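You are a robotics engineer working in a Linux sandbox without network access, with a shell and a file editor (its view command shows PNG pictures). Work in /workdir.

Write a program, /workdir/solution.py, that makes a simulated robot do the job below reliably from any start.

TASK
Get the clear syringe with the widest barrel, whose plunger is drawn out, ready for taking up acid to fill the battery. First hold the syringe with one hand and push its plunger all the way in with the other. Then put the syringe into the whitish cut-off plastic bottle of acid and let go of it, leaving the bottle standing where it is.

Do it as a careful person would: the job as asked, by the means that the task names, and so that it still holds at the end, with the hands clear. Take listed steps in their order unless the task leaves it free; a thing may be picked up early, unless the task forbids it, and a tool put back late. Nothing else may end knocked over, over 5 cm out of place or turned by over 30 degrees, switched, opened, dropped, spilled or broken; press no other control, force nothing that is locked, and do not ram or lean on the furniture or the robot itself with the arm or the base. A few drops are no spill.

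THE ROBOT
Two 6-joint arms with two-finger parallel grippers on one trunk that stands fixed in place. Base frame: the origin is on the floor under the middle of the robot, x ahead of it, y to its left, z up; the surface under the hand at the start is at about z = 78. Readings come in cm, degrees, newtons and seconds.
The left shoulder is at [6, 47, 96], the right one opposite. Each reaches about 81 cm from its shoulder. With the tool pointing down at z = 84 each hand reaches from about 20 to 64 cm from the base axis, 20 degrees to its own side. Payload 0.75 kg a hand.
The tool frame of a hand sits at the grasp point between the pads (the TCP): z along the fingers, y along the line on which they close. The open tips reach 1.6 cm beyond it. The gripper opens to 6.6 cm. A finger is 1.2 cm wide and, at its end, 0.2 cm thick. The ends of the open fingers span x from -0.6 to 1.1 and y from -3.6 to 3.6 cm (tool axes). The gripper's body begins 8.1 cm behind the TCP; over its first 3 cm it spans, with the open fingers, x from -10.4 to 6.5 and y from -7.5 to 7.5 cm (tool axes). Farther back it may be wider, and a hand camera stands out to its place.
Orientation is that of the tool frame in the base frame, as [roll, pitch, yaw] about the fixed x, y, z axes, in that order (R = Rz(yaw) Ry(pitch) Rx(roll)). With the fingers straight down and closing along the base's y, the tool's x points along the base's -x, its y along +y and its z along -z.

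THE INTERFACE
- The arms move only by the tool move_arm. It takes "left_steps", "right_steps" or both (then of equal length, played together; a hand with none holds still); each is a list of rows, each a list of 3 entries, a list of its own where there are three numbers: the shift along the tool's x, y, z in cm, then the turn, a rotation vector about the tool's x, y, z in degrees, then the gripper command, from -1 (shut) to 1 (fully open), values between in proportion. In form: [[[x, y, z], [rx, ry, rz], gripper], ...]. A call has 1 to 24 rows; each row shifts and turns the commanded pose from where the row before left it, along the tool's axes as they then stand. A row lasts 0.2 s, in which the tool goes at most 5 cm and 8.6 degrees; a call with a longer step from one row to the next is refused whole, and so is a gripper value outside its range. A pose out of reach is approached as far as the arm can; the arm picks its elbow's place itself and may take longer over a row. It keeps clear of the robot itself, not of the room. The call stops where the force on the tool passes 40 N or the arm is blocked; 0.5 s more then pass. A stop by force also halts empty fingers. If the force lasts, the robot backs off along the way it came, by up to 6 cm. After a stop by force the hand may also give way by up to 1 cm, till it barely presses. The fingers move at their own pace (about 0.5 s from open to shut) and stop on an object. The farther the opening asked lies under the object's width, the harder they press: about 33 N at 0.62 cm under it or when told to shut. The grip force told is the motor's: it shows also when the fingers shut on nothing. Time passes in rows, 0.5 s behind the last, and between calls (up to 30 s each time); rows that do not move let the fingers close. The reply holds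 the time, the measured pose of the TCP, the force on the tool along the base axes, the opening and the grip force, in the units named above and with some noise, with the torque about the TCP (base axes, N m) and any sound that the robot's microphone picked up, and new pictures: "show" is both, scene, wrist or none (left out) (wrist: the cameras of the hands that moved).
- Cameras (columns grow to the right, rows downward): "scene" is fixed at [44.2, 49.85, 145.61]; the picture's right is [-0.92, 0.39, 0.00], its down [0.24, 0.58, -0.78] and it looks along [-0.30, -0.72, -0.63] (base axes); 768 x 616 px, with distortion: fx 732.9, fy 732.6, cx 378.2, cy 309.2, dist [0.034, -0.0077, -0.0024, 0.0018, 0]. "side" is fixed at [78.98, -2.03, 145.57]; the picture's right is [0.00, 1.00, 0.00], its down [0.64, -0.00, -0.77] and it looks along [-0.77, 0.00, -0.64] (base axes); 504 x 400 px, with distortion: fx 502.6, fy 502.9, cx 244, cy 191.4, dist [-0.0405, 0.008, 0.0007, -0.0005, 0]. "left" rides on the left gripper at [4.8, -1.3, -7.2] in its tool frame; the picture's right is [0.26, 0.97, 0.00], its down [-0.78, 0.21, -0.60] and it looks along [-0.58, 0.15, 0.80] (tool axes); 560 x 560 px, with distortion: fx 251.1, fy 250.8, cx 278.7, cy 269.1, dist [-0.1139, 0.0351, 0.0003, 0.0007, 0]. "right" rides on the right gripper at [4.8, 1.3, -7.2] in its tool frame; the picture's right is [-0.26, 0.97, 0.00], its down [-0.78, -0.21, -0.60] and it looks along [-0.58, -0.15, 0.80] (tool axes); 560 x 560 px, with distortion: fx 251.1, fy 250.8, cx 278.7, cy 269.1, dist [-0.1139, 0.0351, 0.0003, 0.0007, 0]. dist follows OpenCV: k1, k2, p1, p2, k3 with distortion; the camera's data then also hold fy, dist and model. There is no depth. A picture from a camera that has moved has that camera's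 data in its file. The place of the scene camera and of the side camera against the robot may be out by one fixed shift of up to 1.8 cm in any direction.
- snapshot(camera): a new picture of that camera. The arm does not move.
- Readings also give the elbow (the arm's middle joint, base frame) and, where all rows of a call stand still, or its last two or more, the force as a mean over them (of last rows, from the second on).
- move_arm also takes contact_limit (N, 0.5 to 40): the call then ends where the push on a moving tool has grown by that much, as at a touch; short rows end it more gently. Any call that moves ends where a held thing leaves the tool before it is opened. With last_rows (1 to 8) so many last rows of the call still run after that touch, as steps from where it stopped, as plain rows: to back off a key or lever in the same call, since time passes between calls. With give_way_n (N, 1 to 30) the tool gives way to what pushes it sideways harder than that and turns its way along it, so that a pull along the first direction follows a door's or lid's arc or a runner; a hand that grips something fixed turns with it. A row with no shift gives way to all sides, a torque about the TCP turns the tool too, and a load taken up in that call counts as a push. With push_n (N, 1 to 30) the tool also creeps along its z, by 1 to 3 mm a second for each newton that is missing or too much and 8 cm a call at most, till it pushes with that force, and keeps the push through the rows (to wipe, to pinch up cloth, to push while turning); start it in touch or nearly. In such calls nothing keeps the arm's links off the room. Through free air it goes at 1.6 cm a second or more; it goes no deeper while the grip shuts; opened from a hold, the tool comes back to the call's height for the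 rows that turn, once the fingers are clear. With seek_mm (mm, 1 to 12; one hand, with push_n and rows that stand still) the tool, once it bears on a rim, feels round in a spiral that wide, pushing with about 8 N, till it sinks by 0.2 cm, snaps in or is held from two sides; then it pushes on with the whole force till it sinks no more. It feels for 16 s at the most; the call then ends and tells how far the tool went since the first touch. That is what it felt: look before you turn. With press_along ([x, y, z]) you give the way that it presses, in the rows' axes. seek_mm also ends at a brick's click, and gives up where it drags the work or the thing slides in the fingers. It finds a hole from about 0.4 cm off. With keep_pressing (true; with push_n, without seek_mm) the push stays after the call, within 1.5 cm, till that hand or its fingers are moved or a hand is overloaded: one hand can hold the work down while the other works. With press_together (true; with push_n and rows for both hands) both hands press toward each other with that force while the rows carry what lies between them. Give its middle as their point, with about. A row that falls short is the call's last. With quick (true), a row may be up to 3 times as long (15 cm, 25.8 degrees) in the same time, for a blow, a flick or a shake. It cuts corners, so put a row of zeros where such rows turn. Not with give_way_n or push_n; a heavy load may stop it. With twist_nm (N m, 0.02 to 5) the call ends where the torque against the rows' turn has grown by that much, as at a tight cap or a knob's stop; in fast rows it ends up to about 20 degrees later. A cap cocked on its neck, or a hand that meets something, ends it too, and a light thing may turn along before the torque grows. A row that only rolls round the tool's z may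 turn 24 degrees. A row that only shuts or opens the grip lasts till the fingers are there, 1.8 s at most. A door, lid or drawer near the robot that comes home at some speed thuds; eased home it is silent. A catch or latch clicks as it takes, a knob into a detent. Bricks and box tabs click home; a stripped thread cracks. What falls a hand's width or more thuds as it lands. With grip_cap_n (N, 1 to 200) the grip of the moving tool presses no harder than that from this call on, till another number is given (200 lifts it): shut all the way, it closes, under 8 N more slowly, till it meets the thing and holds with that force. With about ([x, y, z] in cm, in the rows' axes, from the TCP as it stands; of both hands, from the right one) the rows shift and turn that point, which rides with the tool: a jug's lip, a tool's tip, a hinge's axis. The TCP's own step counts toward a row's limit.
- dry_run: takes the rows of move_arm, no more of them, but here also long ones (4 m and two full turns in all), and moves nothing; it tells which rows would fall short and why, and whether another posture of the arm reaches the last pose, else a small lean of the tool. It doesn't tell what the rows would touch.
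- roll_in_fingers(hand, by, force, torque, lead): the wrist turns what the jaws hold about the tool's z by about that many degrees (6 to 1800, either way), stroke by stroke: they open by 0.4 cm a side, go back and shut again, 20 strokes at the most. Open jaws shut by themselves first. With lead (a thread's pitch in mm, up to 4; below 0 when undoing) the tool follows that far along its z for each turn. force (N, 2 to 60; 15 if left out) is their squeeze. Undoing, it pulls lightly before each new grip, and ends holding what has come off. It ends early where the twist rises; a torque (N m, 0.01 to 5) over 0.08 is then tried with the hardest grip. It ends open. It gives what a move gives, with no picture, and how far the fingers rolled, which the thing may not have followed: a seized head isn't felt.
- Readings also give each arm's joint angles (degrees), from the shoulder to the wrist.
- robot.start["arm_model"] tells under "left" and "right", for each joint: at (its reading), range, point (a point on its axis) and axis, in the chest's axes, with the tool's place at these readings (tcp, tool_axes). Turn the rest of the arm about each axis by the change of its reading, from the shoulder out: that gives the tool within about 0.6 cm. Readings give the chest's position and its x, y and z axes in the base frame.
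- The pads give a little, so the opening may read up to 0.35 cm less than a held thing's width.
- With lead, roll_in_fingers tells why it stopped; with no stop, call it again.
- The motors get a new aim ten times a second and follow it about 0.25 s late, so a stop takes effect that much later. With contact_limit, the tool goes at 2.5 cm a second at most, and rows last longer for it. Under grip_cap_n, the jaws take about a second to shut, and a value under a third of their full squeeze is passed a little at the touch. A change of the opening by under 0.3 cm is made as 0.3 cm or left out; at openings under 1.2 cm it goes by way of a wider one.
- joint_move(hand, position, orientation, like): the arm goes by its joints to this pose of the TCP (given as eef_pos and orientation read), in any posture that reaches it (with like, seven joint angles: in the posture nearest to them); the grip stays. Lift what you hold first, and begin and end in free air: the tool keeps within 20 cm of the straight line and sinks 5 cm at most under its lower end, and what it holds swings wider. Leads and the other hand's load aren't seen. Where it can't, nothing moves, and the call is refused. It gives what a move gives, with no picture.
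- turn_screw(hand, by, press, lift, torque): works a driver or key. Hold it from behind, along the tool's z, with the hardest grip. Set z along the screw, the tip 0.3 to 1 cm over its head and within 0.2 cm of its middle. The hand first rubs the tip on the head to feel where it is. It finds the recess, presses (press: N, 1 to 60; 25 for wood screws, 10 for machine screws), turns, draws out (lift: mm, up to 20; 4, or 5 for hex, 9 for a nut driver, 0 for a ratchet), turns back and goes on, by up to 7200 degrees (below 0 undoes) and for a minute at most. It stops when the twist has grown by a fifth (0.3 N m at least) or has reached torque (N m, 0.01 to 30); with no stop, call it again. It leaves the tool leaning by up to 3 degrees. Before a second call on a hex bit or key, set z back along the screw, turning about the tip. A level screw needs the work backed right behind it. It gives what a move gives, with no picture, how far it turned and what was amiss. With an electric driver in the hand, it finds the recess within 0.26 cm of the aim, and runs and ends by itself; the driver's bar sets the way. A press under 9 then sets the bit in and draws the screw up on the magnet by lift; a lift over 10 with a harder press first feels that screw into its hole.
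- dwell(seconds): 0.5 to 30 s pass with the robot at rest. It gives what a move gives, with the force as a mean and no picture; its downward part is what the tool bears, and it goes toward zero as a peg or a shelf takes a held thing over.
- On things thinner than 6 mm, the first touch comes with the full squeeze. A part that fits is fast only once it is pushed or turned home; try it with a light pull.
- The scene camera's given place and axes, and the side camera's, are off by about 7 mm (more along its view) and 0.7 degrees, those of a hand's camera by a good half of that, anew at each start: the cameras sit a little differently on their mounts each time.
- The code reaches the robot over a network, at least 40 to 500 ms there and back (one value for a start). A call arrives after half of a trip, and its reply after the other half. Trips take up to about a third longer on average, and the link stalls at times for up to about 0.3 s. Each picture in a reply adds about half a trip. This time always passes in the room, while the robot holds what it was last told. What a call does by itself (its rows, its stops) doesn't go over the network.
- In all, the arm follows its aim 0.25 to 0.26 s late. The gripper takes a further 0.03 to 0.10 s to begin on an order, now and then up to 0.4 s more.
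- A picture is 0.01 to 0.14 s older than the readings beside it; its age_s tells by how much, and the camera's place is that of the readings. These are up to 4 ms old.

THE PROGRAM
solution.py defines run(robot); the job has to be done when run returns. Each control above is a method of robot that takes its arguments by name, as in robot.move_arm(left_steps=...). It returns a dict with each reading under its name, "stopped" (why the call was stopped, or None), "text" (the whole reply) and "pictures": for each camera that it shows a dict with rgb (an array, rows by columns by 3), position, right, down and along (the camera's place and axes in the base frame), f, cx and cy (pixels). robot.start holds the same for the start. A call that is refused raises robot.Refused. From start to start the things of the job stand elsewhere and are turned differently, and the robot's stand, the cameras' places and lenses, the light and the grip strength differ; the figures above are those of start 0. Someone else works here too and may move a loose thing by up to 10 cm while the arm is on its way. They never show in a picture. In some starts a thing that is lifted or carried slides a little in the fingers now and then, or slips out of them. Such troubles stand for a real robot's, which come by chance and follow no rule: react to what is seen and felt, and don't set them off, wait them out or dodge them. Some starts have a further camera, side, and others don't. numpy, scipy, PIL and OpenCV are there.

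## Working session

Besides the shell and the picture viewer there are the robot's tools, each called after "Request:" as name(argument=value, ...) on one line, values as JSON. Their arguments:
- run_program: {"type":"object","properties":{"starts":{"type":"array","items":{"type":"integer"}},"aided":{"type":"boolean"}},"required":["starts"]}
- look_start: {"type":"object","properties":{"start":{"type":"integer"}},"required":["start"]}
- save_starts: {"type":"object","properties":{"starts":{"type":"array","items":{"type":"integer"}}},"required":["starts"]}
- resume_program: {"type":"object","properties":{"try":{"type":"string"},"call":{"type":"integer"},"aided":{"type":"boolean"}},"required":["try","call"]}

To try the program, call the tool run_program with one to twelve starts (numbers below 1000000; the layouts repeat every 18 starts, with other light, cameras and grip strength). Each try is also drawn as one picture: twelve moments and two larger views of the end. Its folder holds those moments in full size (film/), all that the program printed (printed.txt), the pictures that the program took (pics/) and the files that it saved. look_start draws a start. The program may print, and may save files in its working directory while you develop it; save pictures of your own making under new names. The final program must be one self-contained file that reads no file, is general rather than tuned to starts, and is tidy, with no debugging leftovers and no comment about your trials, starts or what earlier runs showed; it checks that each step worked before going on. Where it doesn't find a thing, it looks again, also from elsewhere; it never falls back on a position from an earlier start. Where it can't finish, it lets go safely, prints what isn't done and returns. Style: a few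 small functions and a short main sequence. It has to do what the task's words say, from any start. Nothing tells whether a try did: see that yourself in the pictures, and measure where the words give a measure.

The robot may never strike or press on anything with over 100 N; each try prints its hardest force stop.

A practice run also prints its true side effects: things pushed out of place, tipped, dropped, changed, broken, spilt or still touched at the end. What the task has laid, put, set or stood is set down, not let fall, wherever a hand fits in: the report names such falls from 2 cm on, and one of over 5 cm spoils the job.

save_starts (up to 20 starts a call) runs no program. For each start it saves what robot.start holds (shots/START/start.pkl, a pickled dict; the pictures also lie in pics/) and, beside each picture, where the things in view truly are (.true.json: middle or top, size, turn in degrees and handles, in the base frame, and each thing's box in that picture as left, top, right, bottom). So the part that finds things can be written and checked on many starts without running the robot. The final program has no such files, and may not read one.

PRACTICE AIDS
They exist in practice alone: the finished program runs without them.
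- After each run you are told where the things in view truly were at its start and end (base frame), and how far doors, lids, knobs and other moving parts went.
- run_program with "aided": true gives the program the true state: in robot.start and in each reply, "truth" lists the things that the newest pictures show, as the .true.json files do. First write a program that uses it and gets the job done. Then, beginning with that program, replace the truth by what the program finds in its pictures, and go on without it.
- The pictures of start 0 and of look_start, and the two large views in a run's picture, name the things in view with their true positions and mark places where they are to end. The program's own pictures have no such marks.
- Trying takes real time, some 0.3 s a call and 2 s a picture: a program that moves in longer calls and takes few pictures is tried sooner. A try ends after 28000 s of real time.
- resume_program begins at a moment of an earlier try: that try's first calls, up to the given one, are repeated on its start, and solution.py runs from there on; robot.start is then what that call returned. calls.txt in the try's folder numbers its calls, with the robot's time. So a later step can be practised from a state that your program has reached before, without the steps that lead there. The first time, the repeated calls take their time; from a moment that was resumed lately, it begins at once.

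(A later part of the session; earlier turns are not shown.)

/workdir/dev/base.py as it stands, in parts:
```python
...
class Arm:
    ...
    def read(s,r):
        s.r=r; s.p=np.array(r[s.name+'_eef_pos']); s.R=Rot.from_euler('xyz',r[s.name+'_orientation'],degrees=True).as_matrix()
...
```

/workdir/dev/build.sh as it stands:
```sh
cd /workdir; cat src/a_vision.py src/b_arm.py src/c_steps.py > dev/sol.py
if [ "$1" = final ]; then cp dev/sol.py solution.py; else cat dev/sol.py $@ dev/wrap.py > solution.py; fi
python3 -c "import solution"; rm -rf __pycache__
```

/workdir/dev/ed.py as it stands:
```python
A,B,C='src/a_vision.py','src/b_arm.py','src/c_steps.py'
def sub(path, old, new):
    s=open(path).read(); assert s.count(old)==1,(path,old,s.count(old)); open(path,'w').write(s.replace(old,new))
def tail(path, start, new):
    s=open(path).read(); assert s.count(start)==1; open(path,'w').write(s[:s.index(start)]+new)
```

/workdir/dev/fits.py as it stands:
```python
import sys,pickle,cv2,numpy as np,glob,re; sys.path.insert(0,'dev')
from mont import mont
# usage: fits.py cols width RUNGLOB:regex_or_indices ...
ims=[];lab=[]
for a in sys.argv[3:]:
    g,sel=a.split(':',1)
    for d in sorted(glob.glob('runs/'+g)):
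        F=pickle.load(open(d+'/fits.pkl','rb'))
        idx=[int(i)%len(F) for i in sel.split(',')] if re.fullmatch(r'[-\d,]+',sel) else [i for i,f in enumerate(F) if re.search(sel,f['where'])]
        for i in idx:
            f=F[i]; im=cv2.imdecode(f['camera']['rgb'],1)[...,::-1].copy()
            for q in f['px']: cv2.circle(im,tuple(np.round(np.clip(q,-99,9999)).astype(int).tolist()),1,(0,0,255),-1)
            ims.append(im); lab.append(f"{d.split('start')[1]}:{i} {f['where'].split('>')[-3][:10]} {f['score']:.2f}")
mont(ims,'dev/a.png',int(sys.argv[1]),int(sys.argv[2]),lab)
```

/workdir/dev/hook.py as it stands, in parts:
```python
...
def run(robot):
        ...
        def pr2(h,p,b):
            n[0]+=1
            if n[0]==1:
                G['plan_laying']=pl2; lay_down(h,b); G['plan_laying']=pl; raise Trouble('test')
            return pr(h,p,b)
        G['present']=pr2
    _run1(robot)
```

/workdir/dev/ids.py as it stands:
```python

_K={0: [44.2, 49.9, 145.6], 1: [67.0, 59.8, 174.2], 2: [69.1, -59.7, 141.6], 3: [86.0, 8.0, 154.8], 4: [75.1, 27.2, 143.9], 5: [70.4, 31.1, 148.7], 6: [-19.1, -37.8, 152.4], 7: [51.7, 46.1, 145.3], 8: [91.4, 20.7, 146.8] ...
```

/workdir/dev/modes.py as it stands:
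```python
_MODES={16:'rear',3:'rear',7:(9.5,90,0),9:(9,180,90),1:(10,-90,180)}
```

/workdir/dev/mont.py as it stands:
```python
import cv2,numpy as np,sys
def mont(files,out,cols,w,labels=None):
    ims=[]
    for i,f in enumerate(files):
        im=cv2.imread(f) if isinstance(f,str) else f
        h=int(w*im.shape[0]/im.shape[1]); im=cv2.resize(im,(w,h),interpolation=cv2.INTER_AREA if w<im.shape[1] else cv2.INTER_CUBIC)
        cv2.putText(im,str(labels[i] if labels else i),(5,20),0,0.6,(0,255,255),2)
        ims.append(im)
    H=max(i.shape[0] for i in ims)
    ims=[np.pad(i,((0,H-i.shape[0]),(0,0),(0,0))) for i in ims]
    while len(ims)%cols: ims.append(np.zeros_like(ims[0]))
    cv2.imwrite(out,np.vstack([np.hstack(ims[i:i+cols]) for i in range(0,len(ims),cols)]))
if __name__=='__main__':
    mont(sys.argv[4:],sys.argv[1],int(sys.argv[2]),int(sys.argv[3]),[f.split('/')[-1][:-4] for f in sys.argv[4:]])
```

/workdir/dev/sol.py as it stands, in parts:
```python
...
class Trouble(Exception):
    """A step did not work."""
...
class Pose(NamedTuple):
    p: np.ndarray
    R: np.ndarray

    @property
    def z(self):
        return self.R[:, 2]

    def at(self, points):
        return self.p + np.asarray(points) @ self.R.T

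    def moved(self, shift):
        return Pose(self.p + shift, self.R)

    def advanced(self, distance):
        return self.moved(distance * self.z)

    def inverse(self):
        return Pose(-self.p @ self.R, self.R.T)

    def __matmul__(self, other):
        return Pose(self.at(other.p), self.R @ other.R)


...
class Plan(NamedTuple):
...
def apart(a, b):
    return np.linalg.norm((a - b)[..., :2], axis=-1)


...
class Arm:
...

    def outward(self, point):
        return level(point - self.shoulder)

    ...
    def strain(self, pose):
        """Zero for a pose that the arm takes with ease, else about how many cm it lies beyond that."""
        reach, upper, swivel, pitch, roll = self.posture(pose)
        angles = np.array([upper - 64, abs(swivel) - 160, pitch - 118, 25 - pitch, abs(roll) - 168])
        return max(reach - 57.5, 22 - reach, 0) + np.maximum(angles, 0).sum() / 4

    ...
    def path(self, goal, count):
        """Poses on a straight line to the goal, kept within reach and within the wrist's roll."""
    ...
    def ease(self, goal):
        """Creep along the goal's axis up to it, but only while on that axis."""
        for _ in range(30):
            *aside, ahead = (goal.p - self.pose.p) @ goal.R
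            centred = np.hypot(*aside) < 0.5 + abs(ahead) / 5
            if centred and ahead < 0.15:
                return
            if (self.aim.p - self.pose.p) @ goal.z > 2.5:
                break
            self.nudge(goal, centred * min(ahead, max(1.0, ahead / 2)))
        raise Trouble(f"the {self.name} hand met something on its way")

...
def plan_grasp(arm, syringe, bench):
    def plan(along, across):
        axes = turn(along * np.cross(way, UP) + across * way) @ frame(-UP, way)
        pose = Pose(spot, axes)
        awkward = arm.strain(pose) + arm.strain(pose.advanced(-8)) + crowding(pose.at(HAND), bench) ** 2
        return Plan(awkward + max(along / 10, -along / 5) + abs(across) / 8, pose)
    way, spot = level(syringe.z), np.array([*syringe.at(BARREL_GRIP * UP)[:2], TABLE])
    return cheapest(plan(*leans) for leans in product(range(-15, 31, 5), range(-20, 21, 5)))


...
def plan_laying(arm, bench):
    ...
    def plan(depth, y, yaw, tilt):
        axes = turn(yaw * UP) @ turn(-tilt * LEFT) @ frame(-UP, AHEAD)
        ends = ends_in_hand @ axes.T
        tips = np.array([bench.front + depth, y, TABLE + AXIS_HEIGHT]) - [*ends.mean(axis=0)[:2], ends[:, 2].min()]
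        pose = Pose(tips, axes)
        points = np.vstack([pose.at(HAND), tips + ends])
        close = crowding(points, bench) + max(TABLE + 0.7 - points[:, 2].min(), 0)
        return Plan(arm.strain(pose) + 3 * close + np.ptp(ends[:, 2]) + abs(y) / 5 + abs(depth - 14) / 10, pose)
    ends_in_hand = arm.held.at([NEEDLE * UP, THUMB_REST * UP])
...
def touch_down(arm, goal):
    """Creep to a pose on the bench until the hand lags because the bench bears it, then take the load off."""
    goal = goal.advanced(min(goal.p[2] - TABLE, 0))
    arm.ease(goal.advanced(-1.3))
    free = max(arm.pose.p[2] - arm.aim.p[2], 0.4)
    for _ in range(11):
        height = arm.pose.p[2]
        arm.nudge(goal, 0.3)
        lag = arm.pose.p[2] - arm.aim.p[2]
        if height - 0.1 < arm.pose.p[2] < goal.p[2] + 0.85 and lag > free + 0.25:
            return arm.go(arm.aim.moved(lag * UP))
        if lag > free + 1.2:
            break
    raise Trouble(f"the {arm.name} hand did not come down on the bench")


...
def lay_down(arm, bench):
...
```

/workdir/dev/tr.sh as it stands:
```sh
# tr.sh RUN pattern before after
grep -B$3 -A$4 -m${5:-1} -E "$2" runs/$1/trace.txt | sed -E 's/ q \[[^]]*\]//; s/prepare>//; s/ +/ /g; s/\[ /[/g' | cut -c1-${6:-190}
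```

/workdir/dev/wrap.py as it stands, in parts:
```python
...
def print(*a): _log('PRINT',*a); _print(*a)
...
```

```bash
cd /workdir && cat > dev/td.py <<'EOF'
import re,glob,sys,numpy as np
for f in sorted(glob.glob(f'/workdir/runs/{sys.argv[1]}/trace.txt')):
    o=[];last=None
    for l in open(f):
        m=re.search(r'touch_down>(ease>)?nudge [LR] \[([^\]]*)\] lag \[([^\]]*)\].*Fz (\S+)',l)
        if m:
            s=f"{float(m.group(2).split()[2])-78:.2f}/{float(m.group(3).split()[2]):+.1f}/{float(m.group(4)):.0f}"
            if m.group(1): last=s
            else:
                if last: o.append('| '+last); last=None
                o.append(s)
        m=re.search(r'pick_up>grip .* w (\S+)',l)
        if m: o.append('w'+m.group(1))
    print(f.split('/')[-2][4:],*o)
EOF
python3 dev/td.py '01[56]*'
```

```text
start108 | 1.28/+0.5/3 0.96/+0.5/5 0.58/+0.4/4 0.38/+0.5/5 0.11/+0.6/5 -0.15/+0.6/5 -0.20/+0.8/9 w1.17
start109 | 1.34/+0.7/5 1.06/+0.7/3 0.59/+0.5/3 0.30/+0.6/3 -0.02/+0.5/5 -0.03/+0.8/12 -0.04/+1.1/14 w1.18
start110 | 1.55/+0.9/5 1.13/+0.8/3 0.72/+0.7/4 0.33/+0.6/3 0.36/+0.9/6 0.14/+1.0/7 0.14/+1.3/8 w1.2
start111 | 1.30/+0.6/4 1.16/+0.7/6 0.81/+0.7/4 0.50/+0.7/5 0.20/+0.7/5 0.08/+0.9/7 0.07/+1.1/11 w1.2
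start112 | 1.43/+0.8/5 1.10/+0.8/5 0.59/+0.6/4 0.12/+0.4/4 0.02/+0.6/6 0.02/+0.9/9 0.01/+1.1/11 w1.18
start113 | 1.06/+0.6/5 0.66/+0.5/3 0.29/+0.4/4 0.28/+0.7/3 0.29/+1.0/10 w1.18
start114 | 1.32/+0.7/4 0.96/+0.6/4 0.73/+0.7/4 0.54/+0.8/4 0.28/+0.8/8 0.28/+1.1/7 w1.18
start115 | 1.07/+0.4/4 0.85/+0.5/4 0.57/+0.5/4 0.40/+0.6/5 0.05/+0.6/3 -0.07/+0.8/6 -0.07/+1.1/7 w1.19
start116 | 1.46/+0.5/6 1.17/+0.5/7 0.90/+0.6/5 0.61/+0.6/6 0.23/+0.5/6 0.02/+0.6/6 0.01/+0.9/16 w1.19
start117 | 1.36/+0.7/6 0.99/+0.6/5 0.75/+0.6/5 0.45/+0.6/5 0.10/+0.6/4 0.07/+0.9/8 0.03/+1.1/16 w1.18
start118 | 1.22/+0.5/4 0.89/+0.4/3 0.63/+0.4/4 0.31/+0.4/4 0.33/+0.7/7 0.30/+1.0/7 w1.18
start119 | 1.32/-0.6/3 1.15/-0.6/2 0.97/-0.4/4 0.99/-0.1/5 0.40/-0.3/4 0.40/-0.1/6 0.40/+0.2/9 0.41/+0.5/12 0.42/+0.8/14 w1.22
start120 | 1.41/+0.9/5 1.11/+0.9/6 0.69/+0.8/5 0.34/+0.8/6 0.16/+0.9/5 -0.16/+0.9/6 -0.17/+1.1/8 -0.17/+1.4/13 w1.2
start121 | 0.95/+0.5/2 0.62/+0.5/4 0.28/+0.4/2 0.20/+0.6/6 0.18/+0.9/8 w1.22
start122 | 1.24/+0.5/3 1.01/+0.6/5 0.78/+0.7/6 0.43/+0.6/5 0.23/+0.7/5 0.00/+0.8/9 0.00/+1.1/16 w1.19
start123 | 1.15/+0.4/4 1.10/+0.6/5 0.75/+0.6/6 0.54/+0.7/3 0.12/+0.6/5 0.01/+0.7/7 0.00/+1.0/11 w1.18
start124 | 1.13/+0.2/2 1.12/+0.5/4 1.05/+0.7/6 0.27/+0.3/1 0.23/+0.5/4 0.14/+0.7/4 w1.2
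start125 | 1.37/+0.8/6 1.06/+0.8/5 0.51/+0.6/4 0.43/+0.8/5 0.01/+0.7/4 0.00/+0.9/10 0.00/+1.2/14 w1.18
```

```bash
cd /workdir && python3 - <<'EOF'
import sys; sys.path.insert(0,'dev')
from ed import *
sub(B,'''    def outward(self, point):''','''    @property
    def blocked(self):
        pose, force = self.pose, self.readings[self.name + "_contact_force"]
        return (self.aim.p - pose.p) @ pose.z > 2.5 or -pose.z @ force > 23

    def outward(self, point):''')
sub(B,'''            if (self.aim.p - self.pose.p) @ goal.z > 2.5:
''','''            if self.blocked:
''')
sub(C,'''    free = max(arm.pose.p[2] - arm.aim.p[2], 0.4)
''','''    free = max(arm.pose.p[2] - arm.aim.p[2], 0.4)
    highest = goal.p[2] + 0.85 + abs(goal.R[2, 1]) * arm.opening / 2
''')
sub(C,"if height - 0.1 < arm.pose.p[2] < goal.p[2] + 0.85 and","if height - 0.1 < arm.pose.p[2] < highest and")
sub(C,"        if lag > free + 1.2:\n","        if arm.blocked or lag > free + 1.2:\n")
sub(C,'''        return Plan(arm.strain(pose) + 3 * close + np.ptp(ends[:, 2]) + abs(y) / 5 + abs(depth - 14) / 10, pose)''',
'''        liking = max(17 - apart(tips + ends, bench.bottle.p).min(), 0) / 2 + abs(y) / 5 + abs(depth - 14) / 10
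        return Plan(arm.strain(pose) + 3 * close + np.ptp(ends[:, 2]) + liking, pose)''')
EOF
echo "_MODES={16:'rear',3:'rear',9:(9,180,90),1:(10,150,240),12:(10,90,180),8:'rear'}" > dev/modes.py; sh dev/build.sh dev/ids.py dev/modes.py dev/hook.py
```

```text
(no output)
```

Request:
run_program(starts=[3,9,1,12,8], aided=true)

```text
start 3: the program ran to its end; ended at 270 s after 192 calls; force stops 0; side effects: none; picture: runs/019_start3/film.png
truly, at the start (base frame, cm): wide syringe middle [42.6, 14.5, 78.7], turned 73.0 degrees; wide syringe plunger middle [40.7, 8.0, 78.9], slid to 3.5 (shut 0.0, open 4.2); cut-off plastic bottle middle [53.2, -9.8, 84.3], turned 178.0 degrees
truly, at the end (base frame, cm): wide syringe middle [53.8, -9.5, 85.3], turned 15.0 degrees; wide syringe plunger middle [51.3, -10.2, 87.3], slid to -0.0 (shut 0.0, open 4.2); cut-off plastic bottle middle [53.2, -9.8, 84.3], turned 178.0 degrees
truly, parts that move: wide syringe plunger slides from 0 (shut) to 42 (open) mm: 35 at the start, -0 to 35 on the way, -0 at the end; voltmeter clip jaw turns from 0 (shut) to 27 (open) degrees: -0 at the start, -0 to -0 on the way, -0 at the end; voltmeter dial turns from 0 (shut) to 55 (open) degrees: 0 at the start, 0 to 0 on the way, 0 at the end; tweezers arm turns from 0 (shut) to 5 (open) degrees: -0 at the start, -0 to -0 on the way, -0 at the end
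hook 3 rear
Trouble: test.
Done: the plunger is in and the syringe is in the bottle.

start 9: the program ran to its end; ended at 457 s after 299 calls; force stops 0; side effects: none; picture: runs/019_start9/film.png
truly, at the start (base frame, cm): wide syringe middle [37.0, 2.8, 78.7], turned -130.0 degrees; wide syringe plunger middle [41.4, 8.0, 78.9], slid to 3.5 (shut 0.0, open 4.2); cut-off plastic bottle middle [39.3, -16.5, 84.3], turned 104.0 degrees; blue and yellow business card middle [51.8, 10.2, 78.0], turned 1.0 degrees; white business card middle [51.8, 15.8, 78.0], turned 1.0 degrees
truly, at the end (base frame, cm): wide syringe middle [29.2, -43.9, 78.8], turned -108.0 degrees; wide syringe plunger middle [30.2, -40.8, 79.2], slid to 0.0 (shut 0.0, open 4.2); cut-off plastic bottle middle [39.3, -16.5, 84.3], turned 104.0 degrees; black meter lead middle [50.1, -47.2, 78.3]; red probe lead middle [50.3, -53.0, 78.2]; voltmeter dial middle [60.2, -46.0, 81.5], turned to 0.0 degrees (shut 0.0, open 55.0); red test probe middle [58.9, -37.3, 78.8], turned -8.0 degrees; voltmeter clip jaw middle [57.1, -33.0, 78.5], turned to -0.0 degrees (shut 0.0, open 27.0); voltmeter clip middle [57.2, -32.0, 78.5], turned 5.0 degrees
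truly, parts that move: wide syringe plunger slides from 0 (shut) to 42 (open) mm: 35 at the start, -0 to 35 on the way, 0 at the end; voltmeter dial turns from 0 (shut) to 55 (open) degrees: 0 at the start, 0 to 0 on the way, 0 at the end; voltmeter clip jaw turns from 0 (shut) to 27 (open) degrees: -0 at the start, -0 to -0 on the way, -0 at the end; tweezers arm turns from 0 (shut) to 5 (open) degrees: -0 at the start, -0 to -0 on the way, -0 at the end; fan switch turns from -12 (shut) to 12 (open) degrees: -12 at the start, -12 to -12 on the way, -12 at the end
hook 9 (9, 180, 90)
Trouble: the left arm was stopped: out of reach.
Trouble: the plunger is not all the way in.
Trouble: the left arm was stopped: the syringe has left its fingers.
Trouble: the right hand did not come down on the bench.
Trouble: the right hand did not come down on the bench.
Trouble: the right hand did not come down on the bench.
Trouble: the right hand did not come down on the bench.
Not done: the syringe is not in the bottle, and its plunger may be out.

start 1: the program ran to its end; ended at 345 s after 226 calls; force stops 0; side effects: none; picture: runs/019_start1/film.png
truly, at the start (base frame, cm): wide syringe middle [38.6, 0.3, 78.7], turned -103.0 degrees; wide syringe plunger middle [40.1, 6.9, 78.9], slid to 3.5 (shut 0.0, open 4.2); cut-off plastic bottle middle [40.1, -19.1, 84.3], turned -13.0 degrees; tarnished steel ruler middle [56.8, -15.0, 78.1], turned -91.0 degrees; blue and yellow business card middle [51.9, 10.1, 78.0], turned 0.0 degrees; white business card middle [51.8, 15.7, 78.0], turned 0.0 degrees; voltmeter clip middle [57.2, -32.0, 78.5], turned 5.0 degrees; voltmeter clip jaw middle [57.1, -33.0, 78.5], turned to -0.0 degrees (shut 0.0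, open 27.0)
truly, at the end (base frame, cm): wide syringe middle [39.4, -19.4, 85.4], turned -178.0 degrees; wide syringe plunger middle [42.0, -19.3, 87.3], slid to -0.0 (shut 0.0, open 4.2); cut-off plastic bottle middle [40.1, -19.1, 84.3], turned -13.0 degrees; black meter lead middle [50.1, -47.2, 78.3]; red probe lead middle [50.3, -53.0, 78.2]; voltmeter dial middle [60.2, -46.0, 81.5], turned to 0.0 degrees (shut 0.0, open 55.0); red test probe middle [58.9, -37.3, 78.8], turned -8.0 degrees; voltmeter clip jaw middle [57.1, -33.0, 78.5], turned to -0.0 degrees (shut 0.0, open 27.0); voltmeter clip middle [57.2, -32.0, 78.5], turned 5.0 degrees
truly, parts that move: wide syringe plunger slides from 0 (shut) to 42 (open) mm: 35 at the start, -0 to 35 on the way, -0 at the end; voltmeter clip jaw turns from 0 (shut) to 27 (open) degrees: -0 at the start, -0 to -0 on the way, -0 at the end; tweezers arm turns from 0 (shut) to 5 (open) degrees: -0 at the start, -0 to -0 on the way, -0 at the end; voltmeter dial turns from 0 (shut) to 55 (open) degrees: 0 at the start, 0 to 0 on the way, 0 at the end
hook 1 (10, 150, 240)
Trouble: test.
Trouble: the right hand did not come down on the bench.
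Done: the plunger is in and the syringe is in the bottle.

start 12: the program ran to its end; ended at 268 s after 154 calls; force stops 0; side effects: none; picture: runs/019_start12/film.png
truly, at the start (base frame, cm): wide syringe middle [25.0, 3.3, 78.7], turned 79.0 degrees; wide syringe plunger middle [23.7, -3.3, 78.9], slid to 3.5 (shut 0.0, open 4.2); cut-off plastic bottle middle [39.6, -17.7, 84.3], turned 90.0 degrees; blue and yellow business card middle [51.8, 15.2, 78.0], turned 1.0 degrees; white business card middle [51.8, 20.8, 78.0], turned 1.0 degrees
truly, at the end (base frame, cm): wide syringe middle [40.1, -9.3, 78.7], turned 7.0 degrees; wide syringe plunger middle [33.3, -10.1, 78.9], slid to 3.5 (shut 0.0, open 4.2); cut-off plastic bottle middle [39.6, -17.7, 84.3], turned 90.0 degrees; black meter lead middle [50.1, -42.2, 78.3]; red probe lead middle [50.3, -48.0, 78.2]; voltmeter dial middle [60.2, -41.0, 81.5], turned to 0.0 degrees (shut 0.0, open 55.0); red test probe middle [58.9, -32.3, 78.8], turned -8.0 degrees
truly, parts that move: wide syringe plunger slides from 0 (shut) to 42 (open) mm: 35 at the start, 35 to 35 on the way, 35 at the end; voltmeter clip jaw turns from 0 (shut) to 27 (open) degrees: -0 at the start, -0 to -0 on the way, -0 at the end; voltmeter dial turns from 0 (shut) to 55 (open) degrees: 0 at the start, 0 to 0 on the way, 0 at the end; tweezers arm turns from 0 (shut) to 5 (open) degrees: -0 at the start, -0 to -0 on the way, -0 at the end
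hook 12 (10, 90, 180)
Trouble: test.
Trouble: the syringe lies too close to the bottle.
Trouble: the syringe lies too close to the bottle.
Trouble: the syringe lies too close to the bottle.
Trouble: the syringe lies too close to the bottle.
Trouble: the syringe lies too close to the bottle.
Trouble: the syringe lies too close to the bottle.
Not done: the syringe is not in the bottle, and its plunger may be out.

start 8: the program ran to its end; ended at 342 s after 193 calls; force stops 0; side effects: none; picture: runs/019_start8/film.png
truly, at the start (base frame, cm): wide syringe middle [27.6, 23.0, 78.7], turned 156.0 degrees; wide syringe plunger middle [33.8, 20.2, 78.9], slid to 3.5 (shut 0.0, open 4.2); cut-off plastic bottle middle [40.6, 10.5, 84.3], turned -90.0 degrees; black meter lead middle [50.1, -47.2, 78.3]; red probe lead middle [50.3, -53.0, 78.2]
truly, at the end (base frame, cm): wide syringe middle [40.2, 11.1, 85.4], turned 106.0 degrees; wide syringe plunger middle [41.0, 8.6, 87.3], slid to -0.0 (shut 0.0, open 4.2); cut-off plastic bottle middle [40.6, 10.5, 84.3], turned -90.0 degrees; black meter lead middle [50.1, -47.2, 78.3]; red probe lead middle [50.3, -53.0, 78.2]; voltmeter dial middle [60.2, -46.0, 81.5], turned to 0.0 degrees (shut 0.0, open 55.0); red test probe middle [58.9, -37.3, 78.8], turned -8.0 degrees; voltmeter clip jaw middle [57.1, -33.0, 78.5], turned to -0.0 degrees (shut 0.0, open 27.0); voltmeter clip middle [57.2, -32.0, 78.5], turned 5.0 degrees
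truly, parts that move: wide syringe plunger slides from 0 (shut) to 42 (open) mm: 35 at the start, -0 to 35 on the way, -0 at the end; voltmeter dial turns from 0 (shut) to 55 (open) degrees: 0 at the start, 0 to 0 on the way, 0 at the end; voltmeter clip jaw turns from 0 (shut) to 27 (open) degrees: -0 at the start, -0 to -0 on the way, -0 at the end; tweezers arm turns from 0 (shut) to 5 (open) degrees: -0 at the start, -0 to -0 on the way, -0 at the end
hook 8 rear
Trouble: test.
Done: the plunger is in and the syringe is in the bottle.
```

```bash
cd /workdir && python3 dev/td.py '019_start[19]'; sh dev/tr.sh 019_start9 "plunger is not all" 36 1 1 175 | sed -e 's/\(left\|right\) joints.*//' | grep -v "plan_grasp"; echo ...; sh dev/tr.sh 019_start9 "has left its fingers" 30 1 1 175 | sed -e 's/\(left\|right\) joints.*//'
```

```text
start1 | 1.32/+0.8/5 1.04/+0.8/5 0.69/+0.7/5 0.29/+0.6/5 -0.04/+0.6/5 -0.05/+0.9/7 -0.05/+1.2/11 w1.18 | 1.32/-0.2/5 1.09/-0.2/6 0.81/-0.2/6 0.55/-0.2/6 0.55/+0.1/14 0.54/+0.4/19 0.52/+0.6/27 | 1.26/-0.2/6 0.96/-0.2/5 0.73/-0.1/6 0.57/+0.0/10 0.54/+0.3/18 0.55/+0.6/22 0.54/+0.9/28 w1.2 | 1.38/-0.5/4 1.06/-0.5/5 0.89/-0.4/6 0.60/-0.3/4 0.23/-0.4/5 0.05/-0.3/5 0.00/-0.1/8 -0.01/+0.2/12 -0.02/+0.5/15 -0.05/+0.8/18 w1.18
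start9 | 1.44/+0.7/6 0.99/+0.5/3 0.77/+0.6/6 0.39/+0.5/5 0.05/+0.5/6 0.05/+0.8/8 0.06/+1.1/15 w1.19 | 1.83/+0.0/5 1.54/+0.0/6 1.21/-0.0/7 1.21/+0.2/12 1.21/+0.5/17 1.23/+0.7/24 w1.22 | 1.29/-0.8/4 0.99/-0.8/4 0.60/-0.9/6 0.62/-0.7/6 0.62/-0.3/7 0.61/+0.0/9 0.59/+0.4/14 0.59/+0.8/11 w1.16 | 1.58/+0.1/8 1.25/+0.1/8 0.97/+0.1/8 0.77/+0.2/8 0.41/+0.1/8 0.09/+0.1/8 -0.05/+0.2/16 -0.06/+0.5/30 | 1.64/+0.1/8 1.31/+0.0/9 0.99/+0.0/8 0.63/-0.0/8 0.42/+0.1/7 0.06/-0.0/8 -0.05/+0.2/19 -0.08/+0.5/34 | 1.49/+0.0/7 1.17/+0.0/8 0.87/+0.0/7 0.58/+0.0/8 0.28/+0.0/9 -0.03/+0.0/10 -0.05/+0.3/21 -0.07/+0.6/36 | 1.55/+0.1/8 1.24/+0.0/8 0.86/-0.0/8 0.58/-0.0/8 0.28/-0.0/8 0.00/+0.0/7 -0.04/+0.3/23 -0.07/+0.5/33
125 t188.3 pr2>present>travel L [27.26 -15.91 102.76] lag [0.09 -0.35 -3.54] z [0.45 -0.5 -0.74] Fz 6.4 w 1.19 
126 t193.7 pr2>present>travel L [30.89 -10.78 103.69] lag [-0.12 -0.87 -2.61] z [0.03 -0.9 -0.44] Fz -1.6 w 1.19 
127 t194.7 pr2>present>travel L [31.14 -10.24 103.8 ] lag [0.13 -0.33 -2.5 ] z [-0.01 -0.91 -0.41] Fz -1.6 w 1.19 
128 t196.6 pr2>present>travel L [31.11 -9.84 92.68] lag [0.1 0.07 -0.24] z [0. -0.92 -0.38] Fz 4.9 w 1.19 
129 t198.0 pr2>present>grip (l moved [0.01 -0.01 -0.05]) R [28.08 -41.92 109.47] lag [0.08 0.07 -0.54] z [-0.02 -0. -1. ] Fz -2.9 w 4.03 
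130 t203.5 pr2>present>travel R [30.5 -17.67 109.39] lag [-0.66 -7.49 -0.32] z [-0.01 0. -1. ] Fz -12.0 w 4.03 
131 t205.6 pr2>present>travel R [31.14 -10.46 109.28] lag [-0.02 -0.28 -0.43] z [-0.01 0.01 -1. ] Fz -15.6 w 4.03 
132 t207.1 push_plunger>line_up R [31.37 -10.04 104.69] lag [0.21 0.1 -1.25] z [-0.02 -0.01 -1. ] Fz 9.4 w 4.03 
133 t207.9 push_plunger>line_up>view R [31.35 -10.08 104.61] lag [0.19 0.05 -1.33] z [-0.02 -0.01 -1. ] Fz 8.7 w 4.03 
134 pic right SYR [30.5, -10.1, 90.7] ax [-0.04, -0.01, 1.0] now 3.5 BOT [39.3, -16.5, 84.3] 104.0
 = clear (0.82 <[31.93 -11.4 95.34] z[-0.12 0.07 0.99] x[0.8 0.6 0.05]> 3.55) [fit 26] 0.0s score 0.82 
135 t209.8 push_plunger>line_up R [31.25 -10.73 101.06] lag [0.17 0.14 -1.46] z [0.09 -0.11 -0.99] Fz 6.5 w 4.03 
136 t210.6 push_plunger>line_up>view R [31.26 -10.74 101.05] lag [0.18 0.13 -1.47] z [0.1 -0.11 -0.99] Fz 6.1 w 4.03 
137 pic right SYR [30.5, -10.1, 90.7] ax [-0.04, -0.01, 1.0] now 3.5 BOT [39.3, -16.5, 84.3] 104.0
 = clear (0.82 <[31.74 -10.96 95.61] z[-0.13 0.07 0.99] x[0.79 0.61 0.06]> 3.55) [fit 27] 0.0s score 0.82 
 = line_up <[3.2 -0.58 -0.13] z[0.89 0.13 -0.44] x[-0.17 -0.79 -0.59]> [fit 27] 0.4s score 0.82 
138 t212.4 push_plunger>grip R [31.2 -10.77 100.95] lag [0.12 0.1 -1.57] z [0.1 -0.11 -0.99] Fz 6.0 w 0.0 
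139 t213.3 push_plunger>ease>nudge R [31.14 -10.65 100.64] lag [0.14 0.12 -1.55] z [0.09 -0.1 -0.99] Fz 5.4 w 0.0 
140 t214.3 push_plunger>nudge (l moved [-0. 0.02 -0.19]) R [31.1 -10.67 100.06] lag [0.01 0.15 -1.44] z [0.09 -0.1 -0.99] Fz 6.2 w 0.0 
141 t215.3 push_plunger>nudge (l moved [-0.06 0.09 -0.33]) R [31.06 -10.64 99.7 ] lag [-0.11 0.22 -1.1 ] z [0.1 -0.09 -0.99] Fz 8.3 w 0.0 
142 t216.4 push_plunger>nudge (l moved [-0. 0.06 -0.35]) R [31.08 -10.61 99.34] lag [-0.19 0.29 -0.77] z [0.1 -0.09 -0.99] Fz 9.9 w 0.0 
143 t217.4 push_plunger>nudge (l moved [-0.02 0.05 -0.34]) R [31.1 -10.59 99.03] lag [-0.25 0.35 -0.39] z [0.1 -0.08 -0.99] Fz 13.2 w 0.0 
144 t218.4 push_plunger>nudge (l moved [-0.01 0.02 -0.11]) R [31.12 -10.56 98.44] lag [-0.31 0.41 -0.28] z [0.1 -0.08 -0.99] Fz 12.3 w 0.0 
145 t219.5 push_plunger>nudge R [31.1 -10.57 97.81] lag [-0.41 0.43 -0.22] z [0.1 -0.07 -0.99] Fz 12.3 w 0.0 
146 t220.5 push_plunger>nudge R [31.19 -10.56 97.35] lag [-0.41 0.47 0.02] z [0.1 -0.07 -0.99] Fz 13.3 w 0.0 
147 t221.5 push_plunger>nudge R [31.22 -10.58 96.78] lag [-0.46 0.48 0.15] z [0.11 -0.06 -0.99] Fz 13.5 w 0.0 
148 t222.6 push_plunger>nudge R [31.2 -10.57 96.31] lag [-0.56 0.52 0.37] z [0.11 -0.06 -0.99] Fz 14.5 w 0.0 
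149 t223.6 push_plunger>nudge (l moved [0.07 0.02 0.01]) R [31.27 -10.51 95.9 ] lag [-0.61 0.62 0.64] z [0.11 -0.05 -0.99] Fz 14.3 w 0.0 
150 t224.6 push_plunger>nudge (l moved [0.06 0.04 -0.02]) R [31.36 -10.56 95.5 ] lag [-0.69 0.64 0.93] z [0.11 -0.05 -0.99] Fz 15.5 w 0.0 
151 t225.7 push_plunger>nudge (l moved [0.11 0.11 -0.46]) R [31.48 -10.44 94.81] lag [-0.74 0.81 0.92] z [0.12 -0.04 -0.99] Fz 17.2 w 0.0 
152 t226.8 push_plunger>nudge (l moved [0.22 0.17 -0.33]) R [31.73 -10.53 94.44] lag [-0.69 0.78 1.24] z [0.13 -0.04 -0.99] Fz 17.9 w 0.0 
153 t227.9 push_plunger>nudge (l moved [0.19 0.17 -0.35]) R [31.96 -10.51 94.05] lag [-0.67 0.77 1.52] z [0.14 -0.04 -0.99] Fz 20.5 w 0.0 
154 t229.7 push_plunger>withdraw (l moved [-0.77 -0.36 0.11]) R [31.43 -10.7 96.05] lag [0.03 -0.33 -1.96] z [0.11 -0.08 -0.99] Fz -8.4 w 0.0 
155 t230.6 push_plunger>view L [30.97 -9.43 90.23] lag [-0.04 0.48 -2.68] z [-0. -0.91 -0.42] Fz -5.1 w 1.19 
156 pic left SYR [30.2, -9.3, 88.2] ax [-0.01, -0.25, 0.97] now -0.0 BOT [39.3, -16.5, 84.3] 104.0
 = plunger_gap 0.40 [fit 28] 0.0s score 0.40 
PRINT Trouble: the plunger is not all the way in.
157 t231.7 back_off>anchor R [31.4 -10.72 96.01] lag [-0. -0.35 -2. ] z [0.12 -0.08 -0.99] Fz 4.9 w 0.0 
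...
143 t217.4 push_plunger>nudge (l moved [-0.02 0.05 -0.34]) R [31.1 -10.59 99.03] lag [-0.25 0.35 -0.39] z [0.1 -0.08 -0.99] Fz 13.2 w 0.0 
144 t218.4 push_plunger>nudge (l moved [-0.01 0.02 -0.11]) R [31.12 -10.56 98.44] lag [-0.31 0.41 -0.28] z [0.1 -0.08 -0.99] Fz 12.3 w 0.0 
145 t219.5 push_plunger>nudge R [31.1 -10.57 97.81] lag [-0.41 0.43 -0.22] z [0.1 -0.07 -0.99] Fz 12.3 w 0.0 
146 t220.5 push_plunger>nudge R [31.19 -10.56 97.35] lag [-0.41 0.47 0.02] z [0.1 -0.07 -0.99] Fz 13.3 w 0.0 
147 t221.5 push_plunger>nudge R [31.22 -10.58 96.78] lag [-0.46 0.48 0.15] z [0.11 -0.06 -0.99] Fz 13.5 w 0.0 
148 t222.6 push_plunger>nudge R [31.2 -10.57 96.31] lag [-0.56 0.52 0.37] z [0.11 -0.06 -0.99] Fz 14.5 w 0.0 
149 t223.6 push_plunger>nudge (l moved [0.07 0.02 0.01]) R [31.27 -10.51 95.9 ] lag [-0.61 0.62 0.64] z [0.11 -0.05 -0.99] Fz 14.3 w 0.0 
150 t224.6 push_plunger>nudge (l moved [0.06 0.04 -0.02]) R [31.36 -10.56 95.5 ] lag [-0.69 0.64 0.93] z [0.11 -0.05 -0.99] Fz 15.5 w 0.0 
151 t225.7 push_plunger>nudge (l moved [0.11 0.11 -0.46]) R [31.48 -10.44 94.81] lag [-0.74 0.81 0.92] z [0.12 -0.04 -0.99] Fz 17.2 w 0.0 
152 t226.8 push_plunger>nudge (l moved [0.22 0.17 -0.33]) R [31.73 -10.53 94.44] lag [-0.69 0.78 1.24] z [0.13 -0.04 -0.99] Fz 17.9 w 0.0 
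153 t227.9 push_plunger>nudge (l moved [0.19 0.17 -0.35]) R [31.96 -10.51 94.05] lag [-0.67 0.77 1.52] z [0.14 -0.04 -0.99] Fz 20.5 w 0.0 
154 t229.7 push_plunger>withdraw (l moved [-0.77 -0.36 0.11]) R [31.43 -10.7 96.05] lag [0.03 -0.33 -1.96] z [0.11 -0.08 -0.99] Fz -8.4 w 0.0 
155 t230.6 push_plunger>view L [30.97 -9.43 90.23] lag [-0.04 0.48 -2.68] z [-0. -0.91 -0.42] Fz -5.1 w 1.19 
156 pic left SYR [30.2, -9.3, 88.2] ax [-0.01, -0.25, 0.97] now -0.0 BOT [39.3, -16.5, 84.3] 104.0
 = plunger_gap 0.40 [fit 28] 0.0s score 0.40 
PRINT Trouble: the plunger is not all the way in.
157 t231.7 back_off>anchor R [31.4 -10.72 96.01] lag [-0. -0.35 -2. ] z [0.12 -0.08 -0.99] Fz 4.9 w 0.0 
158 t233.1 back_off>grip R [31.4 -10.67 95.89] lag [-0.02 0.05 -0.19] z [0.11 -0.09 -0.99] Fz 1.8 w 2.41 
159 t235.8 back_off>withdraw R [30.27 -10.01 104.96] lag [0. -0.19 -0.82] z [0.11 -0.1 -0.99] Fz -11.0 w 2.41 
160 t236.7 back_off>anchor L [30.93 -9.42 89.94] lag [-0.08 0.5 -2.97] z [-0.01 -0.91 -0.42] Fz 3.2 w 1.19 
161 t242.1 survey>park>travel R [29.07 -32.93 108.2 ] lag [1.07 9.06 -1.81] z [0.01 -0.04 -1. ] Fz 6.6 w 2.41 
162 t244.5 survey>park>travel R [28.38 -41.93 109.57] lag [0.38 0.06 -0.44] z [-0.02 -0.01 -1. ] Fz 7.1 w 2.41 
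163 pic scene SYR [30.2, -9.3, 87.9] ax [-0.01, -0.25, 0.97] now -0.0 BOT [39.3, -16.5, 84.3] 104.0
164 pic side SYR [30.2, -9.3, 87.9] ax [-0.01, -0.25, 0.97] now -0.0 BOT [39.3, -16.5, 84.3] 104.0
 = find <[38.76 -16.5 78.08] z[0. 0. 1.] x[-0.25 0.97 0. ]> [fit 30] 2.7s score 0.78 
 = survey (19.00 <[38.76 -16.5 78.08] z[0. 0. 1.] x[-0.25 0.97 0. ]>) [fit 30] 2.8s score 0.78 
165 t249.7 free_hands>lay_down>travel L [31.13 -9.63 102.89] lag [0.16 -0.2 -3.41] z [-0.01 -0.89 -0.46] Fz -7.5 w 1.19 
166 t255.1 free_hands>lay_down>travel L [29.9 -15.97 105.24] lag [0.18 0.62 -1.06] z [0.39 -0.59 -0.71] Fz -9.1 w 1.16 
167 t256.3 free_hands>lay_down>travel L [29.81 -16.56 105.22] lag [0.09 0.02 -1.08] z [0.43 -0.59 -0.68] Fz 4.7 w 1.16 
168 t258.7 free_hands>lay_down>travel L [29.57 -16.43 90.53] lag [-0.15 0.16 2.71] z [0.37 -0.42 -0.83] Fz 3.7 w 0.0 stopped in row 7 (left hand): the held thing left the tool
PRINT Trouble: the left arm was stopped: the syringe has left its fingers.
169 t259.6 back_off>anchor L [29.54 -16.33 90. ] lag [-0.03 0.09 -0.54] z [0.36 -0.41 -0.84] Fz 4.7 w 0.0 
```

```bash
cd /workdir && cat dev/t11.py; python3 dev/fits.py 3 420 '019_start9:28' '019_start1:>>' '018_start10:>>' '018_start7:>>' '018_start9:>>' '016_start119:>>'
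```

```text
from gapdata import *
rng=np.random.default_rng(1)
for n,v,S in data():
    if not re.match(sys.argv[1],n): continue
    g=[plunger_gap(v,S@Pose(rng.normal(size=3)*[.08,.1,.3],turn(rng.normal(size=3)*[1,1,3]))) for _ in range(100)]
    print(n[9:],f'{plunger_gap(v,S):.2f}',np.round(np.quantile(g,[0,.1,.9,1]),2))
```

View /workdir/dev/a.png

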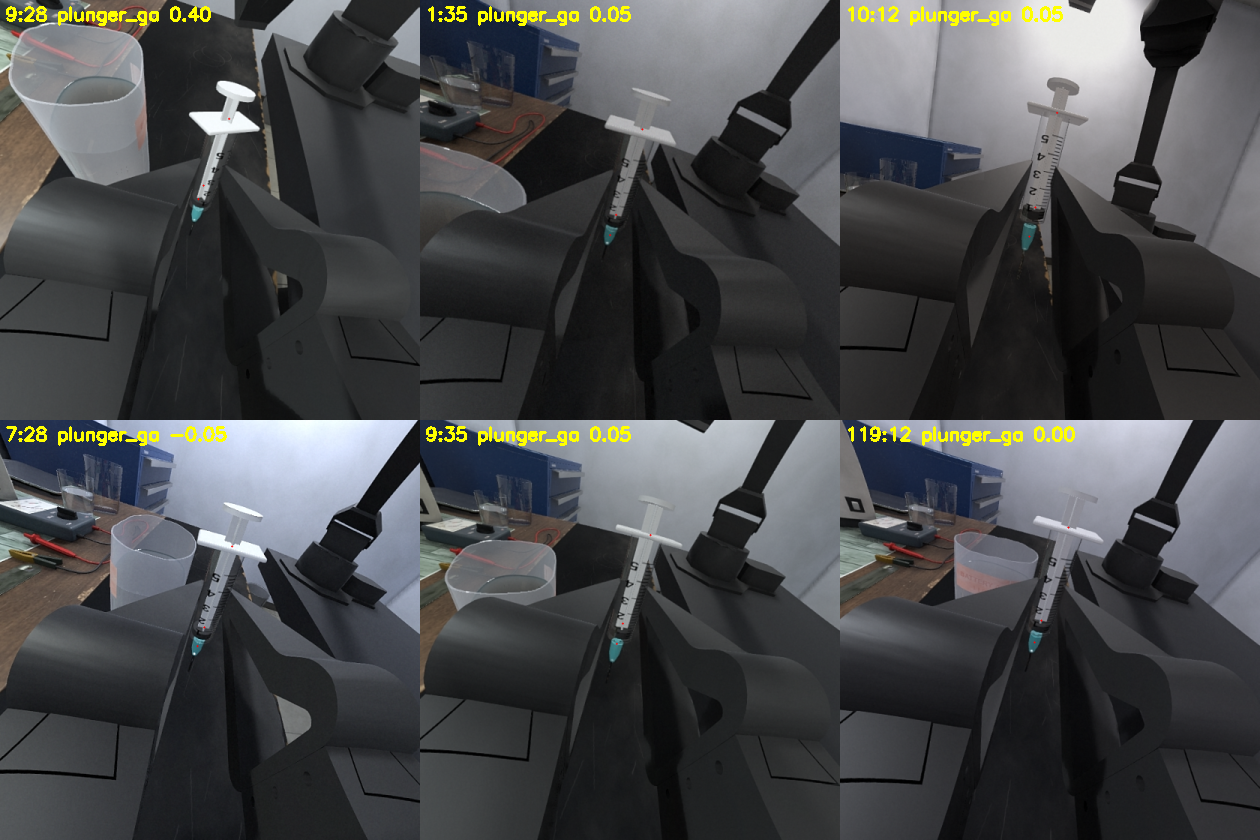

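```bash
cd /workdir && python3 - <<'EOF'
import sys; sys.path.insert(0,'dev')
from ed import *
sub(C,"product(range(-15, 31, 5), range(-20, 21, 5)))","product(range(-10, 31, 5), range(-20, 21, 5)))")
sub(C,"< highest and lag > free + 0.25:","< highest and (arm.blocked or lag > free + 0.25):")
s=open('dev/hook.py').read()
s=s.replace("G['plan_laying']=pl2; lay_down(h,b); G['plan_laying']=pl; raise Trouble('test')","""G['plan_laying']=pl2
                try: lay_down(h,b)
                finally: G['plan_laying']=pl
                raise Trouble('test')""")
open('dev/hook.py','w').write(s)
EOF
echo "_MODES={9:(10,170,80),1:(10,150,240),12:(11.5,90,180),15:(12,90,90),14:(12,100,-80)}" > dev/modes.py; sh dev/build.sh dev/ids.py dev/modes.py dev/hook.py
```

```text
(no output)
```

Request:
run_program(starts=[9,1,12,15,14], aided=true)

```text
start 9: the program ran to its end; ended at 396 s after 248 calls; force stops 0; side effects: none; picture: runs/020_start9/film.png
truly, at the start (base frame, cm): wide syringe middle [37.0, 2.8, 78.7], turned -130.0 degrees; wide syringe plunger middle [41.4, 8.0, 78.9], slid to 3.5 (shut 0.0, open 4.2); cut-off plastic bottle middle [39.3, -16.5, 84.3], turned 104.0 degrees; blue and yellow business card middle [51.8, 10.2, 78.0], turned 1.0 degrees; white business card middle [51.8, 15.8, 78.0], turned 1.0 degrees
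truly, at the end (base frame, cm): wide syringe middle [38.9, -16.0, 85.4], turned 122.0 degrees; wide syringe plunger middle [40.3, -18.2, 87.4], slid to -0.0 (shut 0.0, open 4.2); cut-off plastic bottle middle [39.3, -16.5, 84.3], turned 104.0 degrees; black meter lead middle [50.1, -47.2, 78.3]; red probe lead middle [50.3, -53.0, 78.2]; voltmeter dial middle [60.2, -46.0, 81.5], turned to 0.0 degrees (shut 0.0, open 55.0); red test probe middle [58.9, -37.3, 78.8], turned -8.0 degrees; voltmeter clip jaw middle [57.1, -33.0, 78.5], turned to -0.0 degrees (shut 0.0, open 27.0); voltmeter clip middle [57.2, -32.0, 78.5], turned 5.0 degrees
truly, parts that move: wide syringe plunger slides from 0 (shut) to 42 (open) mm: 35 at the start, -0 to 35 on the way, -0 at the end; voltmeter dial turns from 0 (shut) to 55 (open) degrees: 0 at the start, 0 to 0 on the way, 0 at the end; voltmeter clip jaw turns from 0 (shut) to 27 (open) degrees: -0 at the start, -0 to -0 on the way, -0 at the end; tweezers arm turns from 0 (shut) to 5 (open) degrees: -0 at the start, -0 to -0 on the way, -0 at the end
hook 9 (10, 170, 80)
Trouble: the left arm was stopped: out of reach.
Trouble: the syringe lies too close to the bottle.
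Trouble: the syringe lies too close to the bottle.
Trouble: the syringe lies too close to the bottle.
Done: the plunger is in and the syringe is in the bottle.

start 1: the program ran to its end; ended at 299 s after 195 calls; force stops 0; side effects: none; picture: runs/020_start1/film.png
truly, at the start (base frame, cm): wide syringe middle [38.6, 0.3, 78.7], turned -103.0 degrees; wide syringe plunger middle [40.1, 6.9, 78.9], slid to 3.5 (shut 0.0, open 4.2); cut-off plastic bottle middle [40.1, -19.1, 84.3], turned -13.0 degrees; tarnished steel ruler middle [56.8, -15.0, 78.1], turned -91.0 degrees; blue and yellow business card middle [51.9, 10.1, 78.0], turned 0.0 degrees; white business card middle [51.8, 15.7, 78.0], turned 0.0 degrees; voltmeter clip middle [57.2, -32.0, 78.5], turned 5.0 degrees; voltmeter clip jaw middle [57.1, -33.0, 78.5], turned to -0.0 degrees (shut 0.0, open 27.0)
truly, at the end (base frame, cm): wide syringe middle [39.6, -18.6, 85.3], turned 149.0 degrees; wide syringe plunger middle [41.8, -20.0, 87.3], slid to 0.0 (shut 0.0, open 4.2); cut-off plastic bottle middle [40.1, -19.1, 84.3], turned -13.0 degrees; black meter lead middle [50.1, -47.2, 78.3]; red probe lead middle [50.3, -53.0, 78.2]; voltmeter dial middle [60.2, -46.0, 81.5], turned to 0.0 degrees (shut 0.0, open 55.0); red test probe middle [58.9, -37.3, 78.8], turned -8.0 degrees; voltmeter clip jaw middle [57.1, -33.0, 78.5], turned to -0.0 degrees (shut 0.0, open 27.0); voltmeter clip middle [57.2, -32.0, 78.5], turned 5.0 degrees
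truly, parts that move: wide syringe plunger slides from 0 (shut) to 42 (open) mm: 35 at the start, -0 to 35 on the way, 0 at the end; voltmeter clip jaw turns from 0 (shut) to 27 (open) degrees: -0 at the start, -0 to -0 on the way, -0 at the end; tweezers arm turns from 0 (shut) to 5 (open) degrees: -0 at the start, -0 to -0 on the way, -0 at the end; voltmeter dial turns from 0 (shut) to 55 (open) degrees: 0 at the start, 0 to 0 on the way, 0 at the end
hook 1 (10, 150, 240)
Trouble: test.
Done: the plunger is in and the syringe is in the bottle.

start 12: the program ran to its end; ended at 219 s after 156 calls; force stops 0; side effects: none; picture: runs/020_start12/film.png
truly, at the start (base frame, cm): wide syringe middle [25.0, 3.3, 78.7], turned 79.0 degrees; wide syringe plunger middle [23.7, -3.3, 78.9], slid to 3.5 (shut 0.0, open 4.2); cut-off plastic bottle middle [39.6, -17.7, 84.3], turned 90.0 degrees; blue and yellow business card middle [51.8, 15.2, 78.0], turned 1.0 degrees; white business card middle [51.8, 20.8, 78.0], turned 1.0 degrees
truly, at the end (base frame, cm): wide syringe middle [39.1, -18.3, 85.3], turned -105.0 degrees; wide syringe plunger middle [39.8, -15.8, 87.3], slid to -0.0 (shut 0.0, open 4.2); cut-off plastic bottle middle [39.6, -17.7, 84.3], turned 90.0 degrees; black meter lead middle [50.1, -42.2, 78.3]; red probe lead middle [50.3, -48.0, 78.2]; voltmeter dial middle [60.2, -41.0, 81.5], turned to 0.0 degrees (shut 0.0, open 55.0); red test probe middle [58.9, -32.3, 78.8], turned -8.0 degrees
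truly, parts that move: wide syringe plunger slides from 0 (shut) to 42 (open) mm: 35 at the start, -0 to 35 on the way, -0 at the end; voltmeter clip jaw turns from 0 (shut) to 27 (open) degrees: -0 at the start, -0 to -0 on the way, -0 at the end; voltmeter dial turns from 0 (shut) to 55 (open) degrees: 0 at the start, 0 to 0 on the way, 0 at the end; tweezers arm turns from 0 (shut) to 5 (open) degrees: -0 at the start, -0 to -0 on the way, -0 at the end; fan switch turns from -12 (shut) to 12 (open) degrees: -12 at the start, -12 to -12 on the way, -12 at the end
hook 12 (11.5, 90, 180)
Trouble: test.
Done: the plunger is in and the syringe is in the bottle.

start 15: the program ran to its end; ended at 297 s after 154 calls; force stops 0; side effects: none; picture: runs/020_start15/film.png
truly, at the start (base frame, cm): wide syringe middle [40.2, 8.2, 78.7], turned -44.0 degrees; wide syringe plunger middle [35.4, 12.9, 78.9], slid to 3.5 (shut 0.0, open 4.2); cut-off plastic bottle middle [42.3, -18.0, 84.3], turned -127.0 degrees
truly, at the end (base frame, cm): wide syringe middle [41.6, -8.3, 78.7], turned -93.0 degrees; wide syringe plunger middle [42.0, -1.5, 78.9], slid to 3.5 (shut 0.0, open 4.2); cut-off plastic bottle middle [42.3, -18.0, 84.3], turned -127.0 degrees
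truly, parts that move: wide syringe plunger slides from 0 (shut) to 42 (open) mm: 35 at the start, 35 to 35 on the way, 35 at the end; voltmeter clip jaw turns from 0 (shut) to 27 (open) degrees: -0 at the start, -0 to -0 on the way, -0 at the end; voltmeter dial turns from 0 (shut) to 55 (open) degrees: 0 at the start, 0 to 0 on the way, 0 at the end; tweezers arm turns from 0 (shut) to 5 (open) degrees: -0 at the start, -0 to -0 on the way, -0 at the end
hook 15 (12, 90, 90)
Trouble: test.
Trouble: the syringe lies too close to the bottle.
Trouble: the syringe lies too close to the bottle.
Trouble: the syringe lies too close to the bottle.
Trouble: the syringe lies too close to the bottle.
Trouble: the syringe lies too close to the bottle.
Trouble: the syringe lies too close to the bottle.
Not done: the syringe is not in the bottle, and its plunger may be out.

start 14: the program ran to its end; ended at 252 s after 156 calls; force stops 0; side effects: none; picture: runs/020_start14/film.png
truly, at the start (base frame, cm): wide syringe middle [31.0, 18.4, 78.7], turned 174.0 degrees; wide syringe plunger middle [37.8, 17.7, 78.9], slid to 3.5 (shut 0.0, open 4.2); cut-off plastic bottle middle [41.7, -21.2, 84.3], turned -47.0 degrees; white business card middle [51.8, 20.8, 78.0], turned 1.0 degrees; blue and yellow business card middle [51.8, 15.2, 78.0], turned 1.0 degrees; open motorcycle battery middle [66.1, 24.8, 82.4], turned -91.0 degrees; blue T-handle wrench middle [61.4, 28.3, 78.6], turned -114.0 degrees; tarnished steel ruler middle [56.8, -10.0, 78.1], turned -91.0 degrees
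truly, at the end (base frame, cm): wide syringe middle [41.1, -20.9, 85.3], turned 151.0 degrees; wide syringe plunger middle [43.4, -22.2, 87.2], slid to -0.0 (shut 0.0, open 4.2); cut-off plastic bottle middle [41.7, -21.2, 84.3], turned -47.0 degrees; black meter lead middle [50.1, -42.2, 78.3]; red probe lead middle [50.3, -48.0, 78.2]; voltmeter dial middle [60.2, -41.0, 81.5], turned to 0.0 degrees (shut 0.0, open 55.0); red test probe middle [58.9, -32.3, 78.8], turned -8.0 degrees
truly, parts that move: wide syringe plunger slides from 0 (shut) to 42 (open) mm: 35 at the start, -0 to 35 on the way, -0 at the end; voltmeter clip jaw turns from 0 (shut) to 27 (open) degrees: -0 at the start, -0 to -0 on the way, -0 at the end; voltmeter dial turns from 0 (shut) to 55 (open) degrees: 0 at the start, 0 to 0 on the way, 0 at the end; tweezers arm turns from 0 (shut) to 5 (open) degrees: -0 at the start, -0 to -0 on the way, -0 at the end; fan switch turns from -12 (shut) to 12 (open) degrees: -12 at the start, -12 to -12 on the way, -12 at the end
hook 14 (12, 100, -80)
Trouble: test.
Done: the plunger is in and the syringe is in the bottle.
```

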